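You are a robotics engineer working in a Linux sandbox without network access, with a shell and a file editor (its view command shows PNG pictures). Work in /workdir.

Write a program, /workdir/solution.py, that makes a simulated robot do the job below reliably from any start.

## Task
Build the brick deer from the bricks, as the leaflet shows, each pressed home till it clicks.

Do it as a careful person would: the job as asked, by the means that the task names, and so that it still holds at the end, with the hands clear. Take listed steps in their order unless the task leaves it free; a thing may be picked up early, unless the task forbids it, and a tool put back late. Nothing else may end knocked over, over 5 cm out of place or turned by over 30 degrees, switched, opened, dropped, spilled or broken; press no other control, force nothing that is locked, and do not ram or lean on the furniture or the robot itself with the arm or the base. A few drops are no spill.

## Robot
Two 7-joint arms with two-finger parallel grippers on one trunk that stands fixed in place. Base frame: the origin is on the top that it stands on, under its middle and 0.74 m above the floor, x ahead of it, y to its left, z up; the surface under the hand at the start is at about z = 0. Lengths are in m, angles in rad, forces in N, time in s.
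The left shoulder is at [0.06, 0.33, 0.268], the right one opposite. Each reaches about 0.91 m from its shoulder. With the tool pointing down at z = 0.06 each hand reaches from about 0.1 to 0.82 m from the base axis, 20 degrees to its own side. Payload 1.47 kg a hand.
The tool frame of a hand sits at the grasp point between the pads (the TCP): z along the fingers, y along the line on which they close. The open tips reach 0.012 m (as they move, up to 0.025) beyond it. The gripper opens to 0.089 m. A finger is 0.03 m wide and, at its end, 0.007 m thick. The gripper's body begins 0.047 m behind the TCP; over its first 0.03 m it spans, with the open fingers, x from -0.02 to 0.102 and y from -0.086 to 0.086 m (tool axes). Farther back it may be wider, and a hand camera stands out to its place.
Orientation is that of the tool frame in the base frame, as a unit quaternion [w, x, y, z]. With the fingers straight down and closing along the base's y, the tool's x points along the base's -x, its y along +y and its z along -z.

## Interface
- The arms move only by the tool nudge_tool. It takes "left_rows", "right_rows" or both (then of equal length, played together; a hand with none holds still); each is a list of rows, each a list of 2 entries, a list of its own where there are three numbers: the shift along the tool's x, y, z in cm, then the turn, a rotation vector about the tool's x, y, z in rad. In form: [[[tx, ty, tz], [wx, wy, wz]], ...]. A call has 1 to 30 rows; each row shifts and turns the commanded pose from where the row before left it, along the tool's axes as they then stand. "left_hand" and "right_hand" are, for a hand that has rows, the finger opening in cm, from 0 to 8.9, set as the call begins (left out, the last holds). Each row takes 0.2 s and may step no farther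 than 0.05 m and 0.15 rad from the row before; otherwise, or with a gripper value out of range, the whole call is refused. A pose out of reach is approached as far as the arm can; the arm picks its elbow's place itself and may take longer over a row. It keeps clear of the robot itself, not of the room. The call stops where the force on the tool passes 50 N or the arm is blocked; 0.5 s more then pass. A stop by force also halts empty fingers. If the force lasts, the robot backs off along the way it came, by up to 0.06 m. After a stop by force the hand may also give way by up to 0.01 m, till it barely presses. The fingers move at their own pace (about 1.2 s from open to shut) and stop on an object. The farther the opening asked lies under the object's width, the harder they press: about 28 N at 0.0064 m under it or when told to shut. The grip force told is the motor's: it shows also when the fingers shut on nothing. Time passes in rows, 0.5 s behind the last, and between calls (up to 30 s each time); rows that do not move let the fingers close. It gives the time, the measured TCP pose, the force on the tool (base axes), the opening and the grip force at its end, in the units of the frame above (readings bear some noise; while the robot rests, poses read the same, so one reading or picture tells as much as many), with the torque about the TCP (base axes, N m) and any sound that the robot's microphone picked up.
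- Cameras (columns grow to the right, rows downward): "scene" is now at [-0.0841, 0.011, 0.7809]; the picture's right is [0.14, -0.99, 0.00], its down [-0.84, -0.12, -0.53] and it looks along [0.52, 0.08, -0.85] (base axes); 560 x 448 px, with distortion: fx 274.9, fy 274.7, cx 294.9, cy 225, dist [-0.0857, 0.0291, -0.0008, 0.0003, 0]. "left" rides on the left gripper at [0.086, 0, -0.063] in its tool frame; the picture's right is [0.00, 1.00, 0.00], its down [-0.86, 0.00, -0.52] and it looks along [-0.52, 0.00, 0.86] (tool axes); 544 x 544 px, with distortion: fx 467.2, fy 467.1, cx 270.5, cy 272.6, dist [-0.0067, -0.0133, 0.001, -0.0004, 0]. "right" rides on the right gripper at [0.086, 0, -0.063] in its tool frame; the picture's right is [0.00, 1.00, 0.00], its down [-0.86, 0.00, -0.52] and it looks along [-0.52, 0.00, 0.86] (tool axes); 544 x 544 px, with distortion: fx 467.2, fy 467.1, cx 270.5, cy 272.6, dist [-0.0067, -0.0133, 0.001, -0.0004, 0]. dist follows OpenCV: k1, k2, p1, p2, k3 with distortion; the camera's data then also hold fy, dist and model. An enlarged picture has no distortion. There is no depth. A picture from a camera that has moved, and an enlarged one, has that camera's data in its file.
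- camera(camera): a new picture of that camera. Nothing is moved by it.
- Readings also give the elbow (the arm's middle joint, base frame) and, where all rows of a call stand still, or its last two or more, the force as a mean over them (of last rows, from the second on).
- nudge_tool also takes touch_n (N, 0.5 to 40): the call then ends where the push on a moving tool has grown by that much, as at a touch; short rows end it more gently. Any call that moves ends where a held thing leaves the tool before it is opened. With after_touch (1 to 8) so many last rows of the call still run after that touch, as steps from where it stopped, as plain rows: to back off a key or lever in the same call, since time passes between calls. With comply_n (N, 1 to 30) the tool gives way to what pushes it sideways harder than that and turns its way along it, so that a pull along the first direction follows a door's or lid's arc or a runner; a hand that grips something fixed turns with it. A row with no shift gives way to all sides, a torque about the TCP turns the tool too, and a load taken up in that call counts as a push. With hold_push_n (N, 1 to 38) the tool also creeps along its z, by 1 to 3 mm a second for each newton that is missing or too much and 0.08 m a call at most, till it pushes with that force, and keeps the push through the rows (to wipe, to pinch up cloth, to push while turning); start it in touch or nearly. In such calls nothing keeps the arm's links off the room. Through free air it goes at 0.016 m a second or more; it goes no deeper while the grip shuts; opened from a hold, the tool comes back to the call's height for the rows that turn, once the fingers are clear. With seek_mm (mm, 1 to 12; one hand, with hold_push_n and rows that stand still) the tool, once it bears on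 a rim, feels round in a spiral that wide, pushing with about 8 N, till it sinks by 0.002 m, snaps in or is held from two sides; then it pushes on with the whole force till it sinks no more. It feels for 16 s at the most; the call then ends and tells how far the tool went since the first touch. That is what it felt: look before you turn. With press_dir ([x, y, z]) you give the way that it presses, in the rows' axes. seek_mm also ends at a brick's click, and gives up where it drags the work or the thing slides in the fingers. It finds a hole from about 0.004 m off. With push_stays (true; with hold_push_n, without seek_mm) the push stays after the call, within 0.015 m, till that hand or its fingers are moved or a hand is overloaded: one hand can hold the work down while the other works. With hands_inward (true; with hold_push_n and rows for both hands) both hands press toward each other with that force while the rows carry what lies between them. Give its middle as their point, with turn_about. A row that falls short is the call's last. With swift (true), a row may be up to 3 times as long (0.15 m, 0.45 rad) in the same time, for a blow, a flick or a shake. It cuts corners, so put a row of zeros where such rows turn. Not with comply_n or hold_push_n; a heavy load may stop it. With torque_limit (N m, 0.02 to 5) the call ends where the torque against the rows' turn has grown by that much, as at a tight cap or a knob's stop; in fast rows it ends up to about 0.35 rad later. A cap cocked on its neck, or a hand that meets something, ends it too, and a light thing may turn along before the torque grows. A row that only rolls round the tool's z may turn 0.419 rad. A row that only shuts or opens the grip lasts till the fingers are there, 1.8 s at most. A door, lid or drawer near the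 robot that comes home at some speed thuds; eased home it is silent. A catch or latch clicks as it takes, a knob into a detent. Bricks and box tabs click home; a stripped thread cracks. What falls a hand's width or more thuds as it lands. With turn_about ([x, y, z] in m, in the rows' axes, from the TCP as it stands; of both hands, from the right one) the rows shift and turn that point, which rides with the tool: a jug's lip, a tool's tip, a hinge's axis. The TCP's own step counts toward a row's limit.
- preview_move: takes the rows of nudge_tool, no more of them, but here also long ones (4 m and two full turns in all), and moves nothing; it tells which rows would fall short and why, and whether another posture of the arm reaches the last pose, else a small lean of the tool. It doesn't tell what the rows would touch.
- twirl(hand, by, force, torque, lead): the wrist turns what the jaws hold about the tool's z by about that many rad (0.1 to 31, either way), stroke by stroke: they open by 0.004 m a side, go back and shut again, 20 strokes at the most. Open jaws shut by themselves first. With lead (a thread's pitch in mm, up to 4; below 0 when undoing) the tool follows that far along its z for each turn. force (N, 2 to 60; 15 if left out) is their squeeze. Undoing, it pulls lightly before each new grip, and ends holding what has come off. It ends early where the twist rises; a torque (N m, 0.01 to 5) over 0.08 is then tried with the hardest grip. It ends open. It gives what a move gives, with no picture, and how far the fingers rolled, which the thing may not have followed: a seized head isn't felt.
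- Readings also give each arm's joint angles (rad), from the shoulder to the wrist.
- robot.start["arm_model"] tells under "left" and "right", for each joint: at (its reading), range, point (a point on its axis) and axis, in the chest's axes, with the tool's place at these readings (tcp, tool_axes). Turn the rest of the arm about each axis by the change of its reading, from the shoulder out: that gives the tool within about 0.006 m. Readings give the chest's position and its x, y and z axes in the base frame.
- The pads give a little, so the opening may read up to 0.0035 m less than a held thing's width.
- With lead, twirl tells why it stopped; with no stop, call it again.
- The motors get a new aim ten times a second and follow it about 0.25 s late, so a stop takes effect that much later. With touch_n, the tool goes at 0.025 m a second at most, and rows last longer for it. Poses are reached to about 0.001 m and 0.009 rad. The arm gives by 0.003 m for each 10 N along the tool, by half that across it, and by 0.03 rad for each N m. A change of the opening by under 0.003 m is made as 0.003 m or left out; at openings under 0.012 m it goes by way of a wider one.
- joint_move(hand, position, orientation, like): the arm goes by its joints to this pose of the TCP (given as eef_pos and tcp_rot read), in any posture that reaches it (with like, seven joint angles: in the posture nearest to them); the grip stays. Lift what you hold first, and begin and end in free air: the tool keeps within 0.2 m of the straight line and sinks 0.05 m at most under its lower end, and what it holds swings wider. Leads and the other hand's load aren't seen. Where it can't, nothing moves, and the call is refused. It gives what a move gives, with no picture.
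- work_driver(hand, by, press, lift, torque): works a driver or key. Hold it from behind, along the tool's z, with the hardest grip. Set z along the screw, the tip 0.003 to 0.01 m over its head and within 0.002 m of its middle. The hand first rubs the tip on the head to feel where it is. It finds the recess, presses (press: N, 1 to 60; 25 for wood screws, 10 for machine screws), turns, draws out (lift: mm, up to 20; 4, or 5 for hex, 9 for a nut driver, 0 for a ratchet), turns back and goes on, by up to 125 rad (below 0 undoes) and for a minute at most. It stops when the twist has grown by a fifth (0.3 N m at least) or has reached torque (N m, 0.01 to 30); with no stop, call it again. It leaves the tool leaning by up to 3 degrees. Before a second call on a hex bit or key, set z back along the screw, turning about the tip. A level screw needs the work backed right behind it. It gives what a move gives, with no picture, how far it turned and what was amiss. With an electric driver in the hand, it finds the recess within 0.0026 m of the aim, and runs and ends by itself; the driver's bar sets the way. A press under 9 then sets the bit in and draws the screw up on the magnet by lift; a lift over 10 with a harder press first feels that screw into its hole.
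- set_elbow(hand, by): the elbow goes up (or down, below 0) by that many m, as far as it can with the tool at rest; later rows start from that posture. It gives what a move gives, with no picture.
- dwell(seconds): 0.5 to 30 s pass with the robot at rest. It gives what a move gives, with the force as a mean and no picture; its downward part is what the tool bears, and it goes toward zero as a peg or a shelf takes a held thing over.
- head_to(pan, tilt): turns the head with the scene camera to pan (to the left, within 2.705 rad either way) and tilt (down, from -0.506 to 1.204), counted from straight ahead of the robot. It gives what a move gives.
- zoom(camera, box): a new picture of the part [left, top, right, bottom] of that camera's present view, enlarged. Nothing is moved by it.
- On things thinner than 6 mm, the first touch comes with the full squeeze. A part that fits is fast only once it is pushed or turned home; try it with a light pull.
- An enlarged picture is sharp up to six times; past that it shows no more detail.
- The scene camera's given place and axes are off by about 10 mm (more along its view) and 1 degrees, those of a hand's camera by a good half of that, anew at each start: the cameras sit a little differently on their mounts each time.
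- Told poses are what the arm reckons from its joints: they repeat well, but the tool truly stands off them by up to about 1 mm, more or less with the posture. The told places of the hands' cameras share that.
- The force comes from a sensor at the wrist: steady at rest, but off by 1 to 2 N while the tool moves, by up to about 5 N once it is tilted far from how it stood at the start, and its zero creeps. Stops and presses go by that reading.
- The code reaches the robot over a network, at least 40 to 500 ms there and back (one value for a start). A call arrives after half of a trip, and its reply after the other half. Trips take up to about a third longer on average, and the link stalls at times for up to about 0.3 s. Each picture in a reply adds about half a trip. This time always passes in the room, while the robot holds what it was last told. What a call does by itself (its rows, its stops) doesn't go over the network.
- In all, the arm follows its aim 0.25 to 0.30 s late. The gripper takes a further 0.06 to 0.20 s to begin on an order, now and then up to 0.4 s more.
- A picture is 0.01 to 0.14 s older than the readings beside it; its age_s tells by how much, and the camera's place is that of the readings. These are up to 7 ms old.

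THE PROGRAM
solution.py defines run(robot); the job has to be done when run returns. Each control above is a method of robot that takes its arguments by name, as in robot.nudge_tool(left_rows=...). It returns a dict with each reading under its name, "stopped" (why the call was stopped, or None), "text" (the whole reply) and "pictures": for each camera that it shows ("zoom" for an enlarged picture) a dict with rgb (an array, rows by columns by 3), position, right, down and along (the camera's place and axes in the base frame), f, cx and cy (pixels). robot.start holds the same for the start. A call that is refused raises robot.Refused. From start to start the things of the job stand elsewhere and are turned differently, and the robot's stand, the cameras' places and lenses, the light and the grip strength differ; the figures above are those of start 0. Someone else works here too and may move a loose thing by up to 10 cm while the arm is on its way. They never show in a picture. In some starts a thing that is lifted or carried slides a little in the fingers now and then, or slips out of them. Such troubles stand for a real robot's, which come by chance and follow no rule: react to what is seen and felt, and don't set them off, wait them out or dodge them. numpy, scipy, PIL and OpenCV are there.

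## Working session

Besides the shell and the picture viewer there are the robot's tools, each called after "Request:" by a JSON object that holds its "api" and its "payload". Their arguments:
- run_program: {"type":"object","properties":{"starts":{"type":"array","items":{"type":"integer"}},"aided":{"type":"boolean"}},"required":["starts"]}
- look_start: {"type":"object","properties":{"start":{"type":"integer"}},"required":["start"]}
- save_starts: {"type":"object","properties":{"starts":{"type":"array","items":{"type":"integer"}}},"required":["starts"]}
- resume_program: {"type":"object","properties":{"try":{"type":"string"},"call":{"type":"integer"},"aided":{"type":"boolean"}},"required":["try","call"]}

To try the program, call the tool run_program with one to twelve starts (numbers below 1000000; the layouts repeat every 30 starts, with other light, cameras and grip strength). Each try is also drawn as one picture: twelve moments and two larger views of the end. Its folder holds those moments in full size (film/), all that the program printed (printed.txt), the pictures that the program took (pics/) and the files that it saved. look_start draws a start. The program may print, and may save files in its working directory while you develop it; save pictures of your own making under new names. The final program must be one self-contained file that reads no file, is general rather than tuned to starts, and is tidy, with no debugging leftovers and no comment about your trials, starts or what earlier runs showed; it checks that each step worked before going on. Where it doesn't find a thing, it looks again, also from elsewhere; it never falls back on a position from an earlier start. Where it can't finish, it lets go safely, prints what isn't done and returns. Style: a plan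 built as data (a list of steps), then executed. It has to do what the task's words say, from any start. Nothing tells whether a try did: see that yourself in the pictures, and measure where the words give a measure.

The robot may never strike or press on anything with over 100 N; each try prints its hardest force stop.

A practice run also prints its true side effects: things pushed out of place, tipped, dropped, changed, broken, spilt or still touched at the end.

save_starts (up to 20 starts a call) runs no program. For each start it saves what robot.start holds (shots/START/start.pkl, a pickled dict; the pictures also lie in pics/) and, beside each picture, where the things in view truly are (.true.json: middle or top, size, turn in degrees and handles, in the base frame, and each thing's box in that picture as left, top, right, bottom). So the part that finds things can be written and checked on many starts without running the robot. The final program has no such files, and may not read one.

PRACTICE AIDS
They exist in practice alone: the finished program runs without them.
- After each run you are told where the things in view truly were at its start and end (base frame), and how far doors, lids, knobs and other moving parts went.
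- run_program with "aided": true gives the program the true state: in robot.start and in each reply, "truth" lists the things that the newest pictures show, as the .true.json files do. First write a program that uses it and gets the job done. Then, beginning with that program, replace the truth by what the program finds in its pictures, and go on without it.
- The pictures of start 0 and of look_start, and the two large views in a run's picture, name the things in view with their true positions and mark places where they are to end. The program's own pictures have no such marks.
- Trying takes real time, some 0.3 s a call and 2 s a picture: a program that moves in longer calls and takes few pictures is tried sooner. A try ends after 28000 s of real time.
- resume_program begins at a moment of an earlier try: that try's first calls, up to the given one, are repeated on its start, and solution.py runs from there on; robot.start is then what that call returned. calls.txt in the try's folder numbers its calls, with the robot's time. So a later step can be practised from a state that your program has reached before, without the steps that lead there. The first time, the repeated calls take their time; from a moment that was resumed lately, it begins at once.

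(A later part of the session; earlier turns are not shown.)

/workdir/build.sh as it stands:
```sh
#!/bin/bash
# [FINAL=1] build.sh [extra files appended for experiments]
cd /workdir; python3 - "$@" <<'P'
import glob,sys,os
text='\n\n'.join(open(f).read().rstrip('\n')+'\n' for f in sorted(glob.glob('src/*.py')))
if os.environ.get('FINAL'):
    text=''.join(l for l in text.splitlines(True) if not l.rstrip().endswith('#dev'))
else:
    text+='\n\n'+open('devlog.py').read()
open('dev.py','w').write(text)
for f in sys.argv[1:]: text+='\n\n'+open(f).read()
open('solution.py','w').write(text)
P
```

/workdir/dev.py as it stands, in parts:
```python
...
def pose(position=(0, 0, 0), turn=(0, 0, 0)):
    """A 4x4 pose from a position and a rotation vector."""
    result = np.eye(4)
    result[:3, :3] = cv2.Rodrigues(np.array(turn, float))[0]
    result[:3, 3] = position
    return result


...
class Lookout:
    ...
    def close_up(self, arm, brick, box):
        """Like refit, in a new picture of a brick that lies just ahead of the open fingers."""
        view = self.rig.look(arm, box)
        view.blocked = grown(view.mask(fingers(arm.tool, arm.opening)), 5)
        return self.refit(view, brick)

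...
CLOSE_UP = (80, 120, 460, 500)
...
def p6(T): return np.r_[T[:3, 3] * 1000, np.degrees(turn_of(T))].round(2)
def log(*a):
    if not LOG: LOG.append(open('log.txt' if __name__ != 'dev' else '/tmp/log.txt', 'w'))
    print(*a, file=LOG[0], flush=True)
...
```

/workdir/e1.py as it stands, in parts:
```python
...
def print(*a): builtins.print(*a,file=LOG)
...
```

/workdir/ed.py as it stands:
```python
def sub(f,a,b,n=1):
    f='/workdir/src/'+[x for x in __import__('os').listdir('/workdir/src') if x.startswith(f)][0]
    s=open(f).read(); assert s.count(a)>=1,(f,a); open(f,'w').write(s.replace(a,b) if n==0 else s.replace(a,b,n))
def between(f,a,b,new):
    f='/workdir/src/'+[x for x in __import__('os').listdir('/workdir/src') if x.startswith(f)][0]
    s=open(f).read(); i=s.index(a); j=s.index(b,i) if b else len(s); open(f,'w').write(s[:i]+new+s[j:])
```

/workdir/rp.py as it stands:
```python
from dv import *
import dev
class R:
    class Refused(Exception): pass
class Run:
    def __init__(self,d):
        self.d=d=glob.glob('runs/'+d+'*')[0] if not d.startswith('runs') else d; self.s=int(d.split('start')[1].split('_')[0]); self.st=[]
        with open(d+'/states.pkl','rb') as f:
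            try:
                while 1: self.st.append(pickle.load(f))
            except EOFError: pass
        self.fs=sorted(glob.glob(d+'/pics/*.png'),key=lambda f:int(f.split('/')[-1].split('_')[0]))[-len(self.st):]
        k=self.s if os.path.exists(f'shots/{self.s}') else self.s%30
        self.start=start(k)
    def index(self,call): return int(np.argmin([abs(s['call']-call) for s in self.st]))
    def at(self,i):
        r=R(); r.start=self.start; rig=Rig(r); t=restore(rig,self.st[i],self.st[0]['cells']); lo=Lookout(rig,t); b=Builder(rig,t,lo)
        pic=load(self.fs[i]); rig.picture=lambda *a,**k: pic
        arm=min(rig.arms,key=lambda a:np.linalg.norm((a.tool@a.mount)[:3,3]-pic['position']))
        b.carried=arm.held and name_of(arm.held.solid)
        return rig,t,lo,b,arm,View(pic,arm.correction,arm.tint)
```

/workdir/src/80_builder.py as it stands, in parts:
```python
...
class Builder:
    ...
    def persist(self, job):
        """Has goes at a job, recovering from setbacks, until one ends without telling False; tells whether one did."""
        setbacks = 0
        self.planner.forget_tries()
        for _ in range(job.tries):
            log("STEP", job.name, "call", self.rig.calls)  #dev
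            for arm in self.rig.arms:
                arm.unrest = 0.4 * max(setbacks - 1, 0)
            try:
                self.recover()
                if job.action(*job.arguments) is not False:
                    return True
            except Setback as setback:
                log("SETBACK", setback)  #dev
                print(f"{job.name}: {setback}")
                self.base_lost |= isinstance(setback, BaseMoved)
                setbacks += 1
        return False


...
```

```bash
cd /workdir && cat > t48.py <<'P'
from rp import *
import dev, time
r=Run('runs/037_start141')
for i,s in enumerate(r.st):
    if 396<=s['call']<=460 and not any(s['held']):
        rig,t,lo,b,arm,view=r.at(i)
        if arm.tool[2,3]>0.09: continue
        br=min(t.loose,key=lambda b:np.linalg.norm(b.pose[:2,3]-arm.tool[:2,3]))
        seen=lo.close_up(arm,br,CLOSE_UP); print(s['call'],r.fs[i][-14:],br.kind,p6(br.pose),seen and p6(seen.pose))
P
python3 t48.py; cat src/45*.py src/60*.py src/70*.py
```

```text
404 s/452_left.png brown 2x2 [ -4.5  231.79   0.04  -0.01   0.    45.21] [ -5.64 232.59  -0.41  -0.01  -0.    45.41]
414 s/463_left.png brown 2x2 [ -6.62 232.78   0.01  -0.    -0.01  45.33] [ -5.57 232.67  -0.38   0.    -0.01  45.46]
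431 s/481_left.png brown 2x2 [ -4.51 232.68   0.01  -0.    -0.01  45.29] [ -5.64 232.64  -0.34  -0.    -0.01  45.45]
460 s/512_left.png brown 2x2 [ -3.82 231.54   0.02  -0.     0.    45.14] [ -5.84 232.66  -0.27  -0.    -0.    45.54]
# ---------------------------------------------------------------- the robot's controls

STILL = [[0.0, 0.0, 0.0], [0.0, 0.0, 0.0]]
WIDE_OPEN = 0.089


class Setback(Exception):
    """Something did not go as planned; the step may be tried again."""


class Refusal(Setback):
    """The robot has refused a call and not moved."""


class BaseMoved(Setback):
    """The base plate has to be found again."""


class Rig:
    """Calls the robot's controls and keeps the arms' state up to date."""

    def __init__(self, robot):
        self.robot = robot
        self.arms = [Arm(name, robot.start) for name in ("left", "right")]
        self.sounds = Counter()
        self.calls = 0  #dev

    def other(self, arm):
        return self.arms[1 - self.arms.index(arm)]

    def call(self, control, **arguments):
        """Calls a control, and counts the clicks and pops that were heard."""
        try:
            reply = getattr(self.robot, control)(**arguments)
        except self.robot.Refused as refusal:
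            raise Refusal(f"{control} was refused: {refusal}") from refusal
        self.calls += 1  #dev
        heard = " ".join(line for line in reply["text"].splitlines() if line.startswith("heard"))
        self.sounds.update(re.findall("click|pop", heard))
        log("   HEARD", self.calls, control, reply.get("stopped"), [line for line in reply["text"].split("\n") if "heard" in line]) if "heard" in reply["text"] or reply.get("stopped") else 0  #dev
        return reply

    def move(self, control, **arguments):
        reply = self.call(control, **arguments)
        for arm in self.arms:
            arm.read(reply)
        return reply

    def play(self, arm, rows, opening=None, **options):
        if opening is not None:
            options[arm.name + "_hand"] = float(np.clip(100 * opening, 0, 100 * WIDE_OPEN))
        return self.move("nudge_tool", **{arm.name + "_rows": rows}, **options)

    def glide(self, arm, goal, step=0.04, rest=2, **options):
        """Moves the tool in a straight line."""
        distance, angle = gap(arm.tool, goal)
        count = min(int(max(distance / step, angle / 0.12)) + 1, 30 - rest)
        turn = turn_of(inverse(arm.tool) @ goal) / count
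        shift = 100 * (goal[:3, 3] - arm.tool[:3, 3]) / count
        rows = [[((arm.tool @ pose(turn=i * turn))[:3, :3].T @ shift).tolist(), turn.tolist()] for i in range(count)]
        return self.play(arm, rows + [STILL] * rest, **options)

    def shift(self, arm, shift, turn=(0, 0, 0), step=0.002, **options):
        """Shifts and turns the tool a little, in the base's axes."""
        goal = pose(turn=turn) @ arm.tool
        goal[:3, 3] = arm.tool[:3, 3] + shift
        arm.ordered = arm.ordered + np.r_[shift, turn]
        return self.glide(arm, goal, step, **options)

    def bear(self, arm, spot, change):
        """Changes the force on the tool while it stays over a spot; the arm would else give way sideways."""
        give = arm.give(change)
        return self.shift(arm, (spot - arm.tool[:3, 3]) * (0.5, 0.5, 0) - give[:3], -give[3:], 0.001)

    def set_fingers(self, arm, opening):
        return self.play(arm, [STILL] * 2, opening)

    def take_up(self, arm, posture):
        """Goes to a posture by the joints; gives why the arm was stopped, or None."""
        tool = arm.tools(posture[None])[0]
        x, y, z, w = Rotation.from_matrix(tool[:3, :3]).as_quat().tolist()
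        return self.move("joint_move", hand=arm.name, position=tool[:3, 3].tolist(), orientation=[w, x, y, z],
                         like=posture.tolist())["stopped"]

    def swing(self, arm, joints):
        """Moves the joints in a straight line, in pieces short enough for the robot to keep to it.

        Tells whether the robot took that way. After a bump the arm goes back the way it came.
        """
        postures = np.linspace(arm.joints, joints, int(np.abs(joints - arm.joints)[:6].max()) + 2)
        for before, posture in zip(postures, postures[1:]):
            try:
                stopped = self.take_up(arm, posture)
            except Refusal:
                log("REFUSED", arm.joints, posture)  #dev
                return False
            if stopped:
                if "left the tool" not in stopped:
                    arm.bumps.append(arm.joints)
                    self.take_up(arm, before)
                raise Setback(f"the {arm.name} arm was stopped: {stopped}")
        return True

    def picture(self, camera, box=None):
        self.calls += 1; dump(self); self.calls -= 1  #dev
        if box is None:
            return self.call("camera", camera=camera)["pictures"][camera]
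        return self.call("zoom", camera=camera, box=list(box))["pictures"]["zoom"]

    def look(self, arm, box=None):
        return View(self.picture(arm.name, box), arm.correction, arm.tint)
# ---------------------------------------------------------------- what is known of the table

CELL = 0.02
TRAVEL_MARGIN, WALL_BERTH = 0.025, 0.04
CUP = block(0.08, 0.08, 0.1, spacing=0.05)
Loose = namedtuple("Loose", "kind pose distance")


def sighted(view, kind, frame):
    return Loose(kind, frame, np.linalg.norm(frame[:3, 3] - view.eye))


def body_of(brick):
    return Body(KINDS[brick.kind].solid, brick.pose)


def middle_of(brick):
    return apply(brick.pose, KINDS[brick.kind].solid.middle)


class Table:
    """Where things are, and how much each cell of the table's top is worth a look."""

    def __init__(self, rig, leaflet, wall, cups):
        self.rig, self.leaflet, self.cups = rig, leaflet, cups
        beside = min(-apply(inverse(wall), arm.shoulder)[0] for arm in rig.arms)
        self.wall = wall @ pose((max(0.135 - beside, 0), 0, 0))
        self.base, self.over_work = None, False
        rig.table = self  #dev
        self.built, self.loose, self.fallen = [], [], set()
        cells = apply(wall, list(itertools.product(np.arange(-0.81, 0, CELL), np.arange(-0.57, 0.58, CELL), [0])))
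        reach = np.min([np.linalg.norm((cells - arm.shoulder)[:, :2], axis=1) for arm in rig.arms], axis=0)
        free = np.min([box_distance(box_around(body), cells) for body in self.furniture()], axis=0)
        self.cells = cells[self.covers(cells) & (free > 0.01) & (reach > 0.09) & (reach < 0.95) & (cells[:, 0] > -0.1)]
        self.interest = np.full(len(self.cells), 0.3)
        self.patience = np.ones(len(self.cells))

    def covers(self, points):
        """Which of these points lie on the part of the table where bricks can be."""
        local = apply(inverse(self.wall), points)
        return (local[..., 0] < -0.03) & (local[..., 0] > -0.82) & (np.abs(local[..., 1]) < 0.58)

    def near(self, point, radius):
        return np.linalg.norm(self.cells[:, :2] - point[:2], axis=1) < radius

    def heed(self, point, radius, worth):
        """Makes the cells about a point more worth a look."""
        self.interest[self.near(point, radius)] += worth

    def at_base(self, point):
        """Whether a brick with its middle here may lie on the base plate or lean on it."""
        return (np.abs(apply(inverse(self.base), point)[:2]) < BASE.high[:2] + 0.035).all()

    def placings(self, point, yaws):
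        """The solids and poses that a brick seen about here, with edges in these directions, may have."""
        frames = [flat(point[0], point[1], yaw + quarter * np.pi / 2) for quarter in range(4) for yaw in yaws]
        result = [(solid, frame) for solid, symmetry in SHAPES.items() for frame in frames[:len(frames) // symmetry]]
        for kind in filter(self.steps_for, sorted(self.fallen)):
            lying = [rest for yaw in yaws for rest in lying_poses(kind, point, yaw)]
            lying += [raised(rest, BASE_TOP) for rest in lying if self.at_base(point)]
            result += [(KINDS[kind].solid, rest) for rest in lying if not lies_flat(rest)]
        return result

    def work(self):
        """The base plate and what stands on it, in the plate's frame."""
        return [Body(BASE, np.eye(4))] + self.built

    def standing(self):
        return [] if self.base is None else moved(self.base, self.work())

    def ledges(self):
        """For each height at which built bricks have free studs, the tops of these studs."""
        tops = np.vstack([apply(body.pose, body.solid.studs) for body in self.work()]) + (0, 0, STUD_HEIGHT)
        free = np.all([box_distance(box_around(body, 0), tops + (0, 0, 0.001)) > 0 for body in self.work()], axis=0)
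        levels = np.round(tops[:, 2] / PLATE) * free
        return [apply(self.base, tops[levels == level]) for level in np.unique(levels[levels > 2])]

    def furniture(self):
        """The leaflet, the cups and the post, for what they hide from a camera."""
        return [Body(LEAFLET, self.leaflet), FOOT, BRACKET] + [Body(CUP, cup) for cup in self.cups]

    def links(self, arm, joints):
        """Balls that cover what a hand's camera can see of the robot, apart from its own fingers."""
        partner = self.rig.other(arm)
        return np.vstack([POLE, arm.cover(joints, 0.012)[:18], partner.cover(partner.joints, 0.012)])

    def steps_for(self, kind):
        """The steps that are still to be done with this kind of brick."""
        return [step for step in PLAN[len(self.built):] if step.kind == kind]

    def known(self, kind):
        return [brick for brick in self.loose if brick.kind == kind]

    def wants(self, kind):
        """Whether a brick of this kind has to be looked for; if one has fallen, all of them have to be known."""
        return len(self.known(kind)) < (len(self.steps_for(kind)) if kind in self.fallen else 1)

    def forget(self, brick):
        self.loose = [known for known in self.loose if known is not brick]

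    @contextmanager
    def lacking(self, brick):
        """Takes a loose brick as gone, for planning what comes after it is picked up."""
        loose = self.loose
        self.forget(brick)
        try:
            yield
        finally:
            self.loose = loose

    def mistrust(self, brick, radius, worth=1.0):
        """Forgets a loose brick, to look for it anew about where it seemed to be."""
        self.forget(brick)
        self.heed(middle_of(brick), radius, worth)

    def recount(self):
        """Mistrusts the bricks of which more are known than the plan has; one was taken for something else."""
        for brick in [brick for brick in self.loose if len(self.known(brick.kind)) > len(self.steps_for(brick.kind))]:
            self.mistrust(brick, 0.03, 2)

    def doubt(self, kind):
        """After a search in vain: the brick may have fallen over, and all that was puzzling is worth a new look."""
        self.fallen.add(kind)
        self.interest[self.patience < 0.2] += 0.2
        self.patience[:] = 1

    def space(self, arm, opening, held=None, margin=0.001, without=None, other=None):
        """What an arm must keep clear of; the other arm is taken as parked unless its posture is given."""
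        boxes = POST_BOXES + [Box(self.leaflet @ SHEET @ pose((0.06, 0, 0.1485)), (0.06, 0.21, 0.1485), 0.015),
                              Box(self.wall @ pose((0.5, 0, 0.5)), (0.5, 2, 1), 0.0)]
        boxes += [box_around(Body(CUP, cup), 0.02) for cup in self.cups]
        boxes += [box_around(body, margin) for body in self.standing()]
        if margin >= TRAVEL_MARGIN:
            boxes.append(Box(np.eye(4), (2, 2, 0.02), margin))
            boxes += [box_around(body_of(brick), 0.01) for brick in self.loose if middle_of(brick)[2] > 0.018]
        else:
            boxes += [box_around(body_of(brick), margin) for brick in self.loose if brick is not without]
        partner = self.rig.other(arm)
        cover = partner.cover(partner.parked() if other is None else other, BODY_BERTH)
        fence = self.wall @ pose((-WALL_BERTH * (margin >= TRAVEL_MARGIN), 0, 0))
        return Space(arm, boxes, np.vstack([POLE, cover]), fence, opening, held)
# ---------------------------------------------------------------- choosing grips and postures

FINGER_HALF = 0.015
PRESSING_DEPTH, FULL_DEPTH = 0.0112, 0.045
TIP_OVER_TABLE = 0.0014
HOVER = 0.06
ROOMY, SNUG = 0.018, 0.008
LEAST_ROOM = 0.003
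LEANS = (-0.55, -0.4, -0.25, 0.0, 0.25, 0.5, 0.75, 1.0, 1.17)

# tool: its pose in the brick's frame; face: the one that the brick is to be laid on, or None if it is to be pressed.
Grip = namedtuple("Grip", "tool width face cost")
Approach = namedtuple("Approach", "goal joints cost")
Take = namedtuple("Take", "arm brick grip opening approach")


def laying_lean(tool, face):
    """The lean of a tool, given in a brick's frame, that turns a face down as far as it can; and what is left over."""
    x, _, z = face @ tool[:3, :3]
    wanted = np.arctan2(-x, z)
    lean = np.clip(wanted, LEANS[0], LEANS[-1])
    return lean, abs(wanted - lean)


def finger_place(solid, tool, axis, floors, depth, offsets):
    """Where, from a tool in a brick's middle, the fingertips cover most of two opposite faces, and how much.

    floors: for each pose of the brick that counts, the tool's lean and the table's depth under the brick's middle.
    """
    back = inverse(tool)
    tips = np.full(len(offsets), apply(back, solid.corners)[:, 2].min() + depth)
    for lean, below in floors:
        room = below - TIP_OVER_TABLE + offsets * np.sin(lean) - FINGER_HALF * abs(np.sin(lean))
        tips = np.minimum(tips, room / np.cos(lean))
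    x, _, z = apply(back, solid.points).T
    covered = np.maximum(tips[:, None] - z, 0) * (np.abs(x - offsets[:, None]) < FINGER_HALF)
    along = solid.points[:, axis]
    cover = np.minimum(covered @ (along < along.min() + 0.0003), covered @ (along > along.max() - 0.0003))
    best = np.argmax(cover * (1 - 12 * np.abs(offsets)))
    return pose((offsets[best], 0, tips[best])), cover[best]


def grips(brick, face, floor):
    """The grips on a loose brick with which it can be laid on a face; with no face, those to press it home with."""
    solid, middle = KINDS[brick.kind].solid, middle_of(brick)
    result = []
    for axis, side, lean in itertools.product(range(3), (1, -1), LEANS if face else [0.0]):
        way = side * brick.pose[:3, axis]
        tool = inverse(brick.pose) @ downward(middle, np.arctan2(way[1], way[0]) + np.pi / 2, lean)
        width = np.ptp(solid.hull @ tool[:3, 1]).round(4)
        if abs(way[2]) > 0.72 or width > 0.07 or (face or BOTTOM)[axis]:
            continue
        later, left_over = laying_lean(tool, face or BOTTOM)
        falls_upright = 0.7 * np.arctan(solid.size[abs(1 - axis)] / solid.size[2] / 1.2)
        if left_over > (falls_upright if face == BOTTOM else 0.05):
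            continue
        lowest = (apply(inverse(tool), solid.hull) @ (-np.sin(later), 0, np.cos(later))).max()
        depth, offsets = (FULL_DEPTH, np.linspace(-0.04, 0.04, 21)) if face else (PRESSING_DEPTH, np.zeros(1))
        tips, cover = finger_place(solid, tool, axis, [(lean, middle[2] - floor), (later, lowest)], depth, offsets)
        if cover > 0.002:
            cost = (abs(lean) + abs(later)) / 2 + 2 * left_over + 3 * abs(way[2]) + (0.015 / cover if face else 0)
            result.append(Grip(tool @ tips @ pose((0, 0, -finger_reach(width))), width, face, cost))
    return result


def width_of(held):
    return np.ptp(apply(held.pose, held.solid.hull)[:, 1])


def just_over(goal):
    return raised(goal, 0.024)


def hover_over(goal):
    return just_over(goal) @ pose((0, 0, -HOVER))


def approaches(space, goals):
    """For each goal, the best posture over it from which the tool can glide down to it, or None."""
    arm, goals = space.arm, np.array(goals)
    result = [None] * len(goals)
    joints, which = arm.postures(goals)
    if not len(which):
        return result
    strain = arm.strain(joints)
    joints, low = space.glide(joints, just_over(goals[which]))
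    joints[low > 0], high = space.glide(joints[low > 0], hover_over(goals[which[low > 0]]))
    room = low.copy()
    room[low > 0] = np.minimum(low[low > 0], high)
    costs = np.maximum(strain, arm.strain(joints)) + 100 * np.maximum(0.022 - room, 0)
    for i in np.argsort(-costs):
        if room[i] > LEAST_ROOM and not arm.given_up(goals[which[i]]):
            result[which[i]] = Approach(goals[which[i]], joints[i], costs[i])
    return result


def cheapest(options):
    return min(filter(None, options), key=lambda option: option.cost, default=None)


def to_press(brick):
    return [None] if lies_flat(brick.pose) else []


def lying_face(brick):
    kind = KINDS[brick.kind]
    return min((BOTTOM,) + kind.halfway + kind.rests, key=lambda face: brick.pose[2, :3] @ face)


def floors_for(brick):
    """The heights that the fingertips may go down to, with their costs; a tilted or raised brick lies on something."""
    if lies_flat(brick.pose):
        return [(0.0, 0.0)]
    lowest = apply(brick.pose, body_of(brick).solid.hull)[:, 2].min()
    propped = lowest > 0.003 or brick.pose[2, :3] @ lying_face(brick) > -0.99
    under = max(lowest, BASE_TOP) + 0.001
    return [(0.0, 2.0 * propped), (under, 0.5)] + [(under + BRICK, 1.0)] * int(lowest > 0.003)


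def to_right(brick):
    return [BOTTOM]


def to_turn_halfway(brick):
    halfway = KINDS[brick.kind].halfway
    return [] if lying_face(brick) in halfway + (BOTTOM,) else halfway


def to_shift(brick):
    return [] if lying_face(brick) == BOTTOM else [lying_face(brick)]


class Planner:
    """Chooses the arm, the grip and the postures with which a brick is taken and put."""

    def __init__(self, rig, table):
        self.rig, self.table = rig, table

    def forget_tries(self):
        for arm in self.rig.arms:
            arm.tried.clear()

    def catches(self, brick, grip):
        """Whether the closing fingers would meet another brick too."""
        balls = hand_balls(grip.width)
        centres = apply(brick.pose @ grip.tool, balls[:, :3])
        others = self.table.standing() + [body_of(other) for other in self.table.loose if other is not brick]
        return any((box_distance(box_around(body), centres) < balls[:, 3]).any() for body in others)

    def takes(self, bricks, faces):
        """The ways in which one of these loose bricks can be taken, the best first; faces(brick) tells what for."""
        table, result = self.table, []
        for brick, arm in itertools.product(bricks, self.rig.arms):
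            options = [grip._replace(cost=grip.cost + extra)
                       for face in faces(brick) for floor, extra in floors_for(brick)
                       for grip in grips(brick, face, floor) if not self.catches(brick, grip)]
            for width in {grip.width for grip in options}:
                left = [grip for grip in options if grip.width == width]
                for spare, extra in ((ROOMY, 0.0), (SNUG, 1.0)):
                    space = table.space(arm, width + spare, without=brick)
                    found = approaches(space, [brick.pose @ grip.tool for grip in left])
                    result += [Take(arm, brick, grip, width + spare, way._replace(cost=way.cost + extra + grip.cost))
                               for grip, way in zip(left, found) if way]
                    left = [grip for grip, way in zip(left, found) if not way]
        return sorted(result, key=lambda take: take.approach.cost)

    def seating(self, arm, step, tool, width):
        """The best way to bring a step's brick to its seat, given the tool's pose in the brick's frame."""
        seats = alike(step.kind, self.table.base @ seat_of(step))
        return cheapest(approaches(self.table.space(arm, width + SNUG), [seat @ tool for seat in seats]))

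    def direct(self, step, bricks):
        """The best way to take one of these bricks so that the same hand can press it home, or None."""
        best, lowest = None, np.inf
        for take in self.takes(bricks, to_press):
            if take.approach.cost >= lowest:
                break
            way = self.seating(take.arm, step, take.grip.tool, take.grip.width)
            if way is not None:
                solid = KINDS[step.kind].solid
                cost = take.approach.cost + way.cost + (take.grip.width > solid.size[:2].min() + 0.002)
                cost += 0.05 * take.arm.effort(take.approach.joints, way.joints)
                if cost < lowest:
                    best, lowest = take, cost
        return best

    def spots(self):
        """Free places on the table, those first that have been seen well and are handy for both arms."""
        table = self.table
        cells = table.cells[::3]
        boxes = table.space(self.rig.arms[0], 0).boxes
        free = np.min([box_distance(box, cells + (0, 0, 0.01)) for box in boxes], 0)
        beside = np.linalg.norm(cells - table.base[:3, 3], axis=1)
        reaches = np.array([np.linalg.norm((cells - arm.shoulder)[:, :2], axis=1) for arm in self.rig.arms])
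        unsure = np.array([min(table.interest[table.near(cell, 0.05)].max(), 1) for cell in cells])
        crowded = 3 * np.maximum(0.08 - free, 0) + 2 * np.maximum(0.2 - beside, 0)
        chosen = []
        for i in np.argsort(np.abs(reaches - 0.48).max(0) + crowded + unsure):
            if len(chosen) < 10 and free[i] > 0.035 and all(np.linalg.norm(cells[i] - spot) > 0.06 for spot in chosen):
                chosen.append(cells[i])
        return chosen

    def layings(self, arm, kind, held, face):
        """The ways to lay a held brick on a face, the best first, each with the brick as it will then lie."""
        space = self.table.space(arm, width_of(held) + ROOMY, held)
        lean = laying_lean(inverse(held.pose), face)[0]
        over = pose(-apply(held.pose, held.solid.middle)) @ held.pose
        found = []
        for rank, spot in enumerate(self.spots()):
            places = [grounded(held.solid, downward(spot, yaw, lean) @ over) for yaw in VIEW_YAWS]
            ways = filter(None, approaches(space, [place @ inverse(held.pose) for place in places]))
            found += [way._replace(cost=way.cost + 0.15 * rank) for way in sorted(ways, key=lambda way: way.cost)[:3]]
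        return [(way, Loose(kind, resting(held.solid, way.goal @ held.pose, face), 0.25))
                for way in sorted(found, key=lambda way: way.cost)]

    def helpful(self, layings):
        """The first of these layings after which the brick can be taken on towards its seat, or None."""
        for way, brick in layings:
            if lies_flat(brick.pose):
                if self.direct(self.table.steps_for(brick.kind)[0], [brick]):
                    return way, brick
            elif self.takes([brick], to_right) or self.takes([brick], to_turn_halfway):
                return way, brick
        return None

    def relay(self, bricks, useful):
        """A way to take one of these bricks so that it has useful layings, or None."""
        for faces in (to_right, to_turn_halfway, to_shift):
            for take in self.takes(bricks, faces)[:6]:
                held = Body(KINDS[take.brick.kind].solid, inverse(take.grip.tool))
                with self.table.lacking(take.brick):
                    if useful(self.layings(take.arm, take.brick.kind, held, take.grip.face)):
                        return take
        return None

    def choose(self, step):
        """What to take next for a step: a brick for its seat, one to lay down better, or one that is in the way."""
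        table = self.table
        bricks = table.known(step.kind)
        bricks = [brick for brick in bricks if table.at_base(middle_of(brick)) and not lies_flat(brick.pose)] or bricks
        places = [middle_of(brick) for brick in bricks] + [(table.base @ seat_of(step))[:3, 3]]
        beside = [other for other in table.loose if table.steps_for(other.kind)
                  and any(0 < np.linalg.norm(middle_of(other) - place) < 0.09 for place in places)]
        take = self.direct(step, bricks) or self.relay(bricks, self.helpful) or self.relay(beside, self.helpful)
        if take is None and any(arm.tried for arm in self.rig.arms):
            self.forget_tries()
            return self.choose(step)
        take = take or self.relay(bricks, bool)
        if take is None:
            for brick in bricks:
                table.mistrust(brick, 0.04)
            raise Setback(f"no hand can reach a {step.kind}")
        return take
```

```bash
cd /workdir && python3 - <<'P'
from ed import *
sub('80','''            except Setback as setback:
                log("SETBACK", setback)  #dev
''','''            except (Setback, ValueError, IndexError) as setback:
                log("SETBACK", setback if isinstance(setback, Setback) else "CRASH " + __import__("traceback").format_exc())  #dev
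''')
P
./build.sh && python3 -c "import solution"
```

```text
(no output)
```

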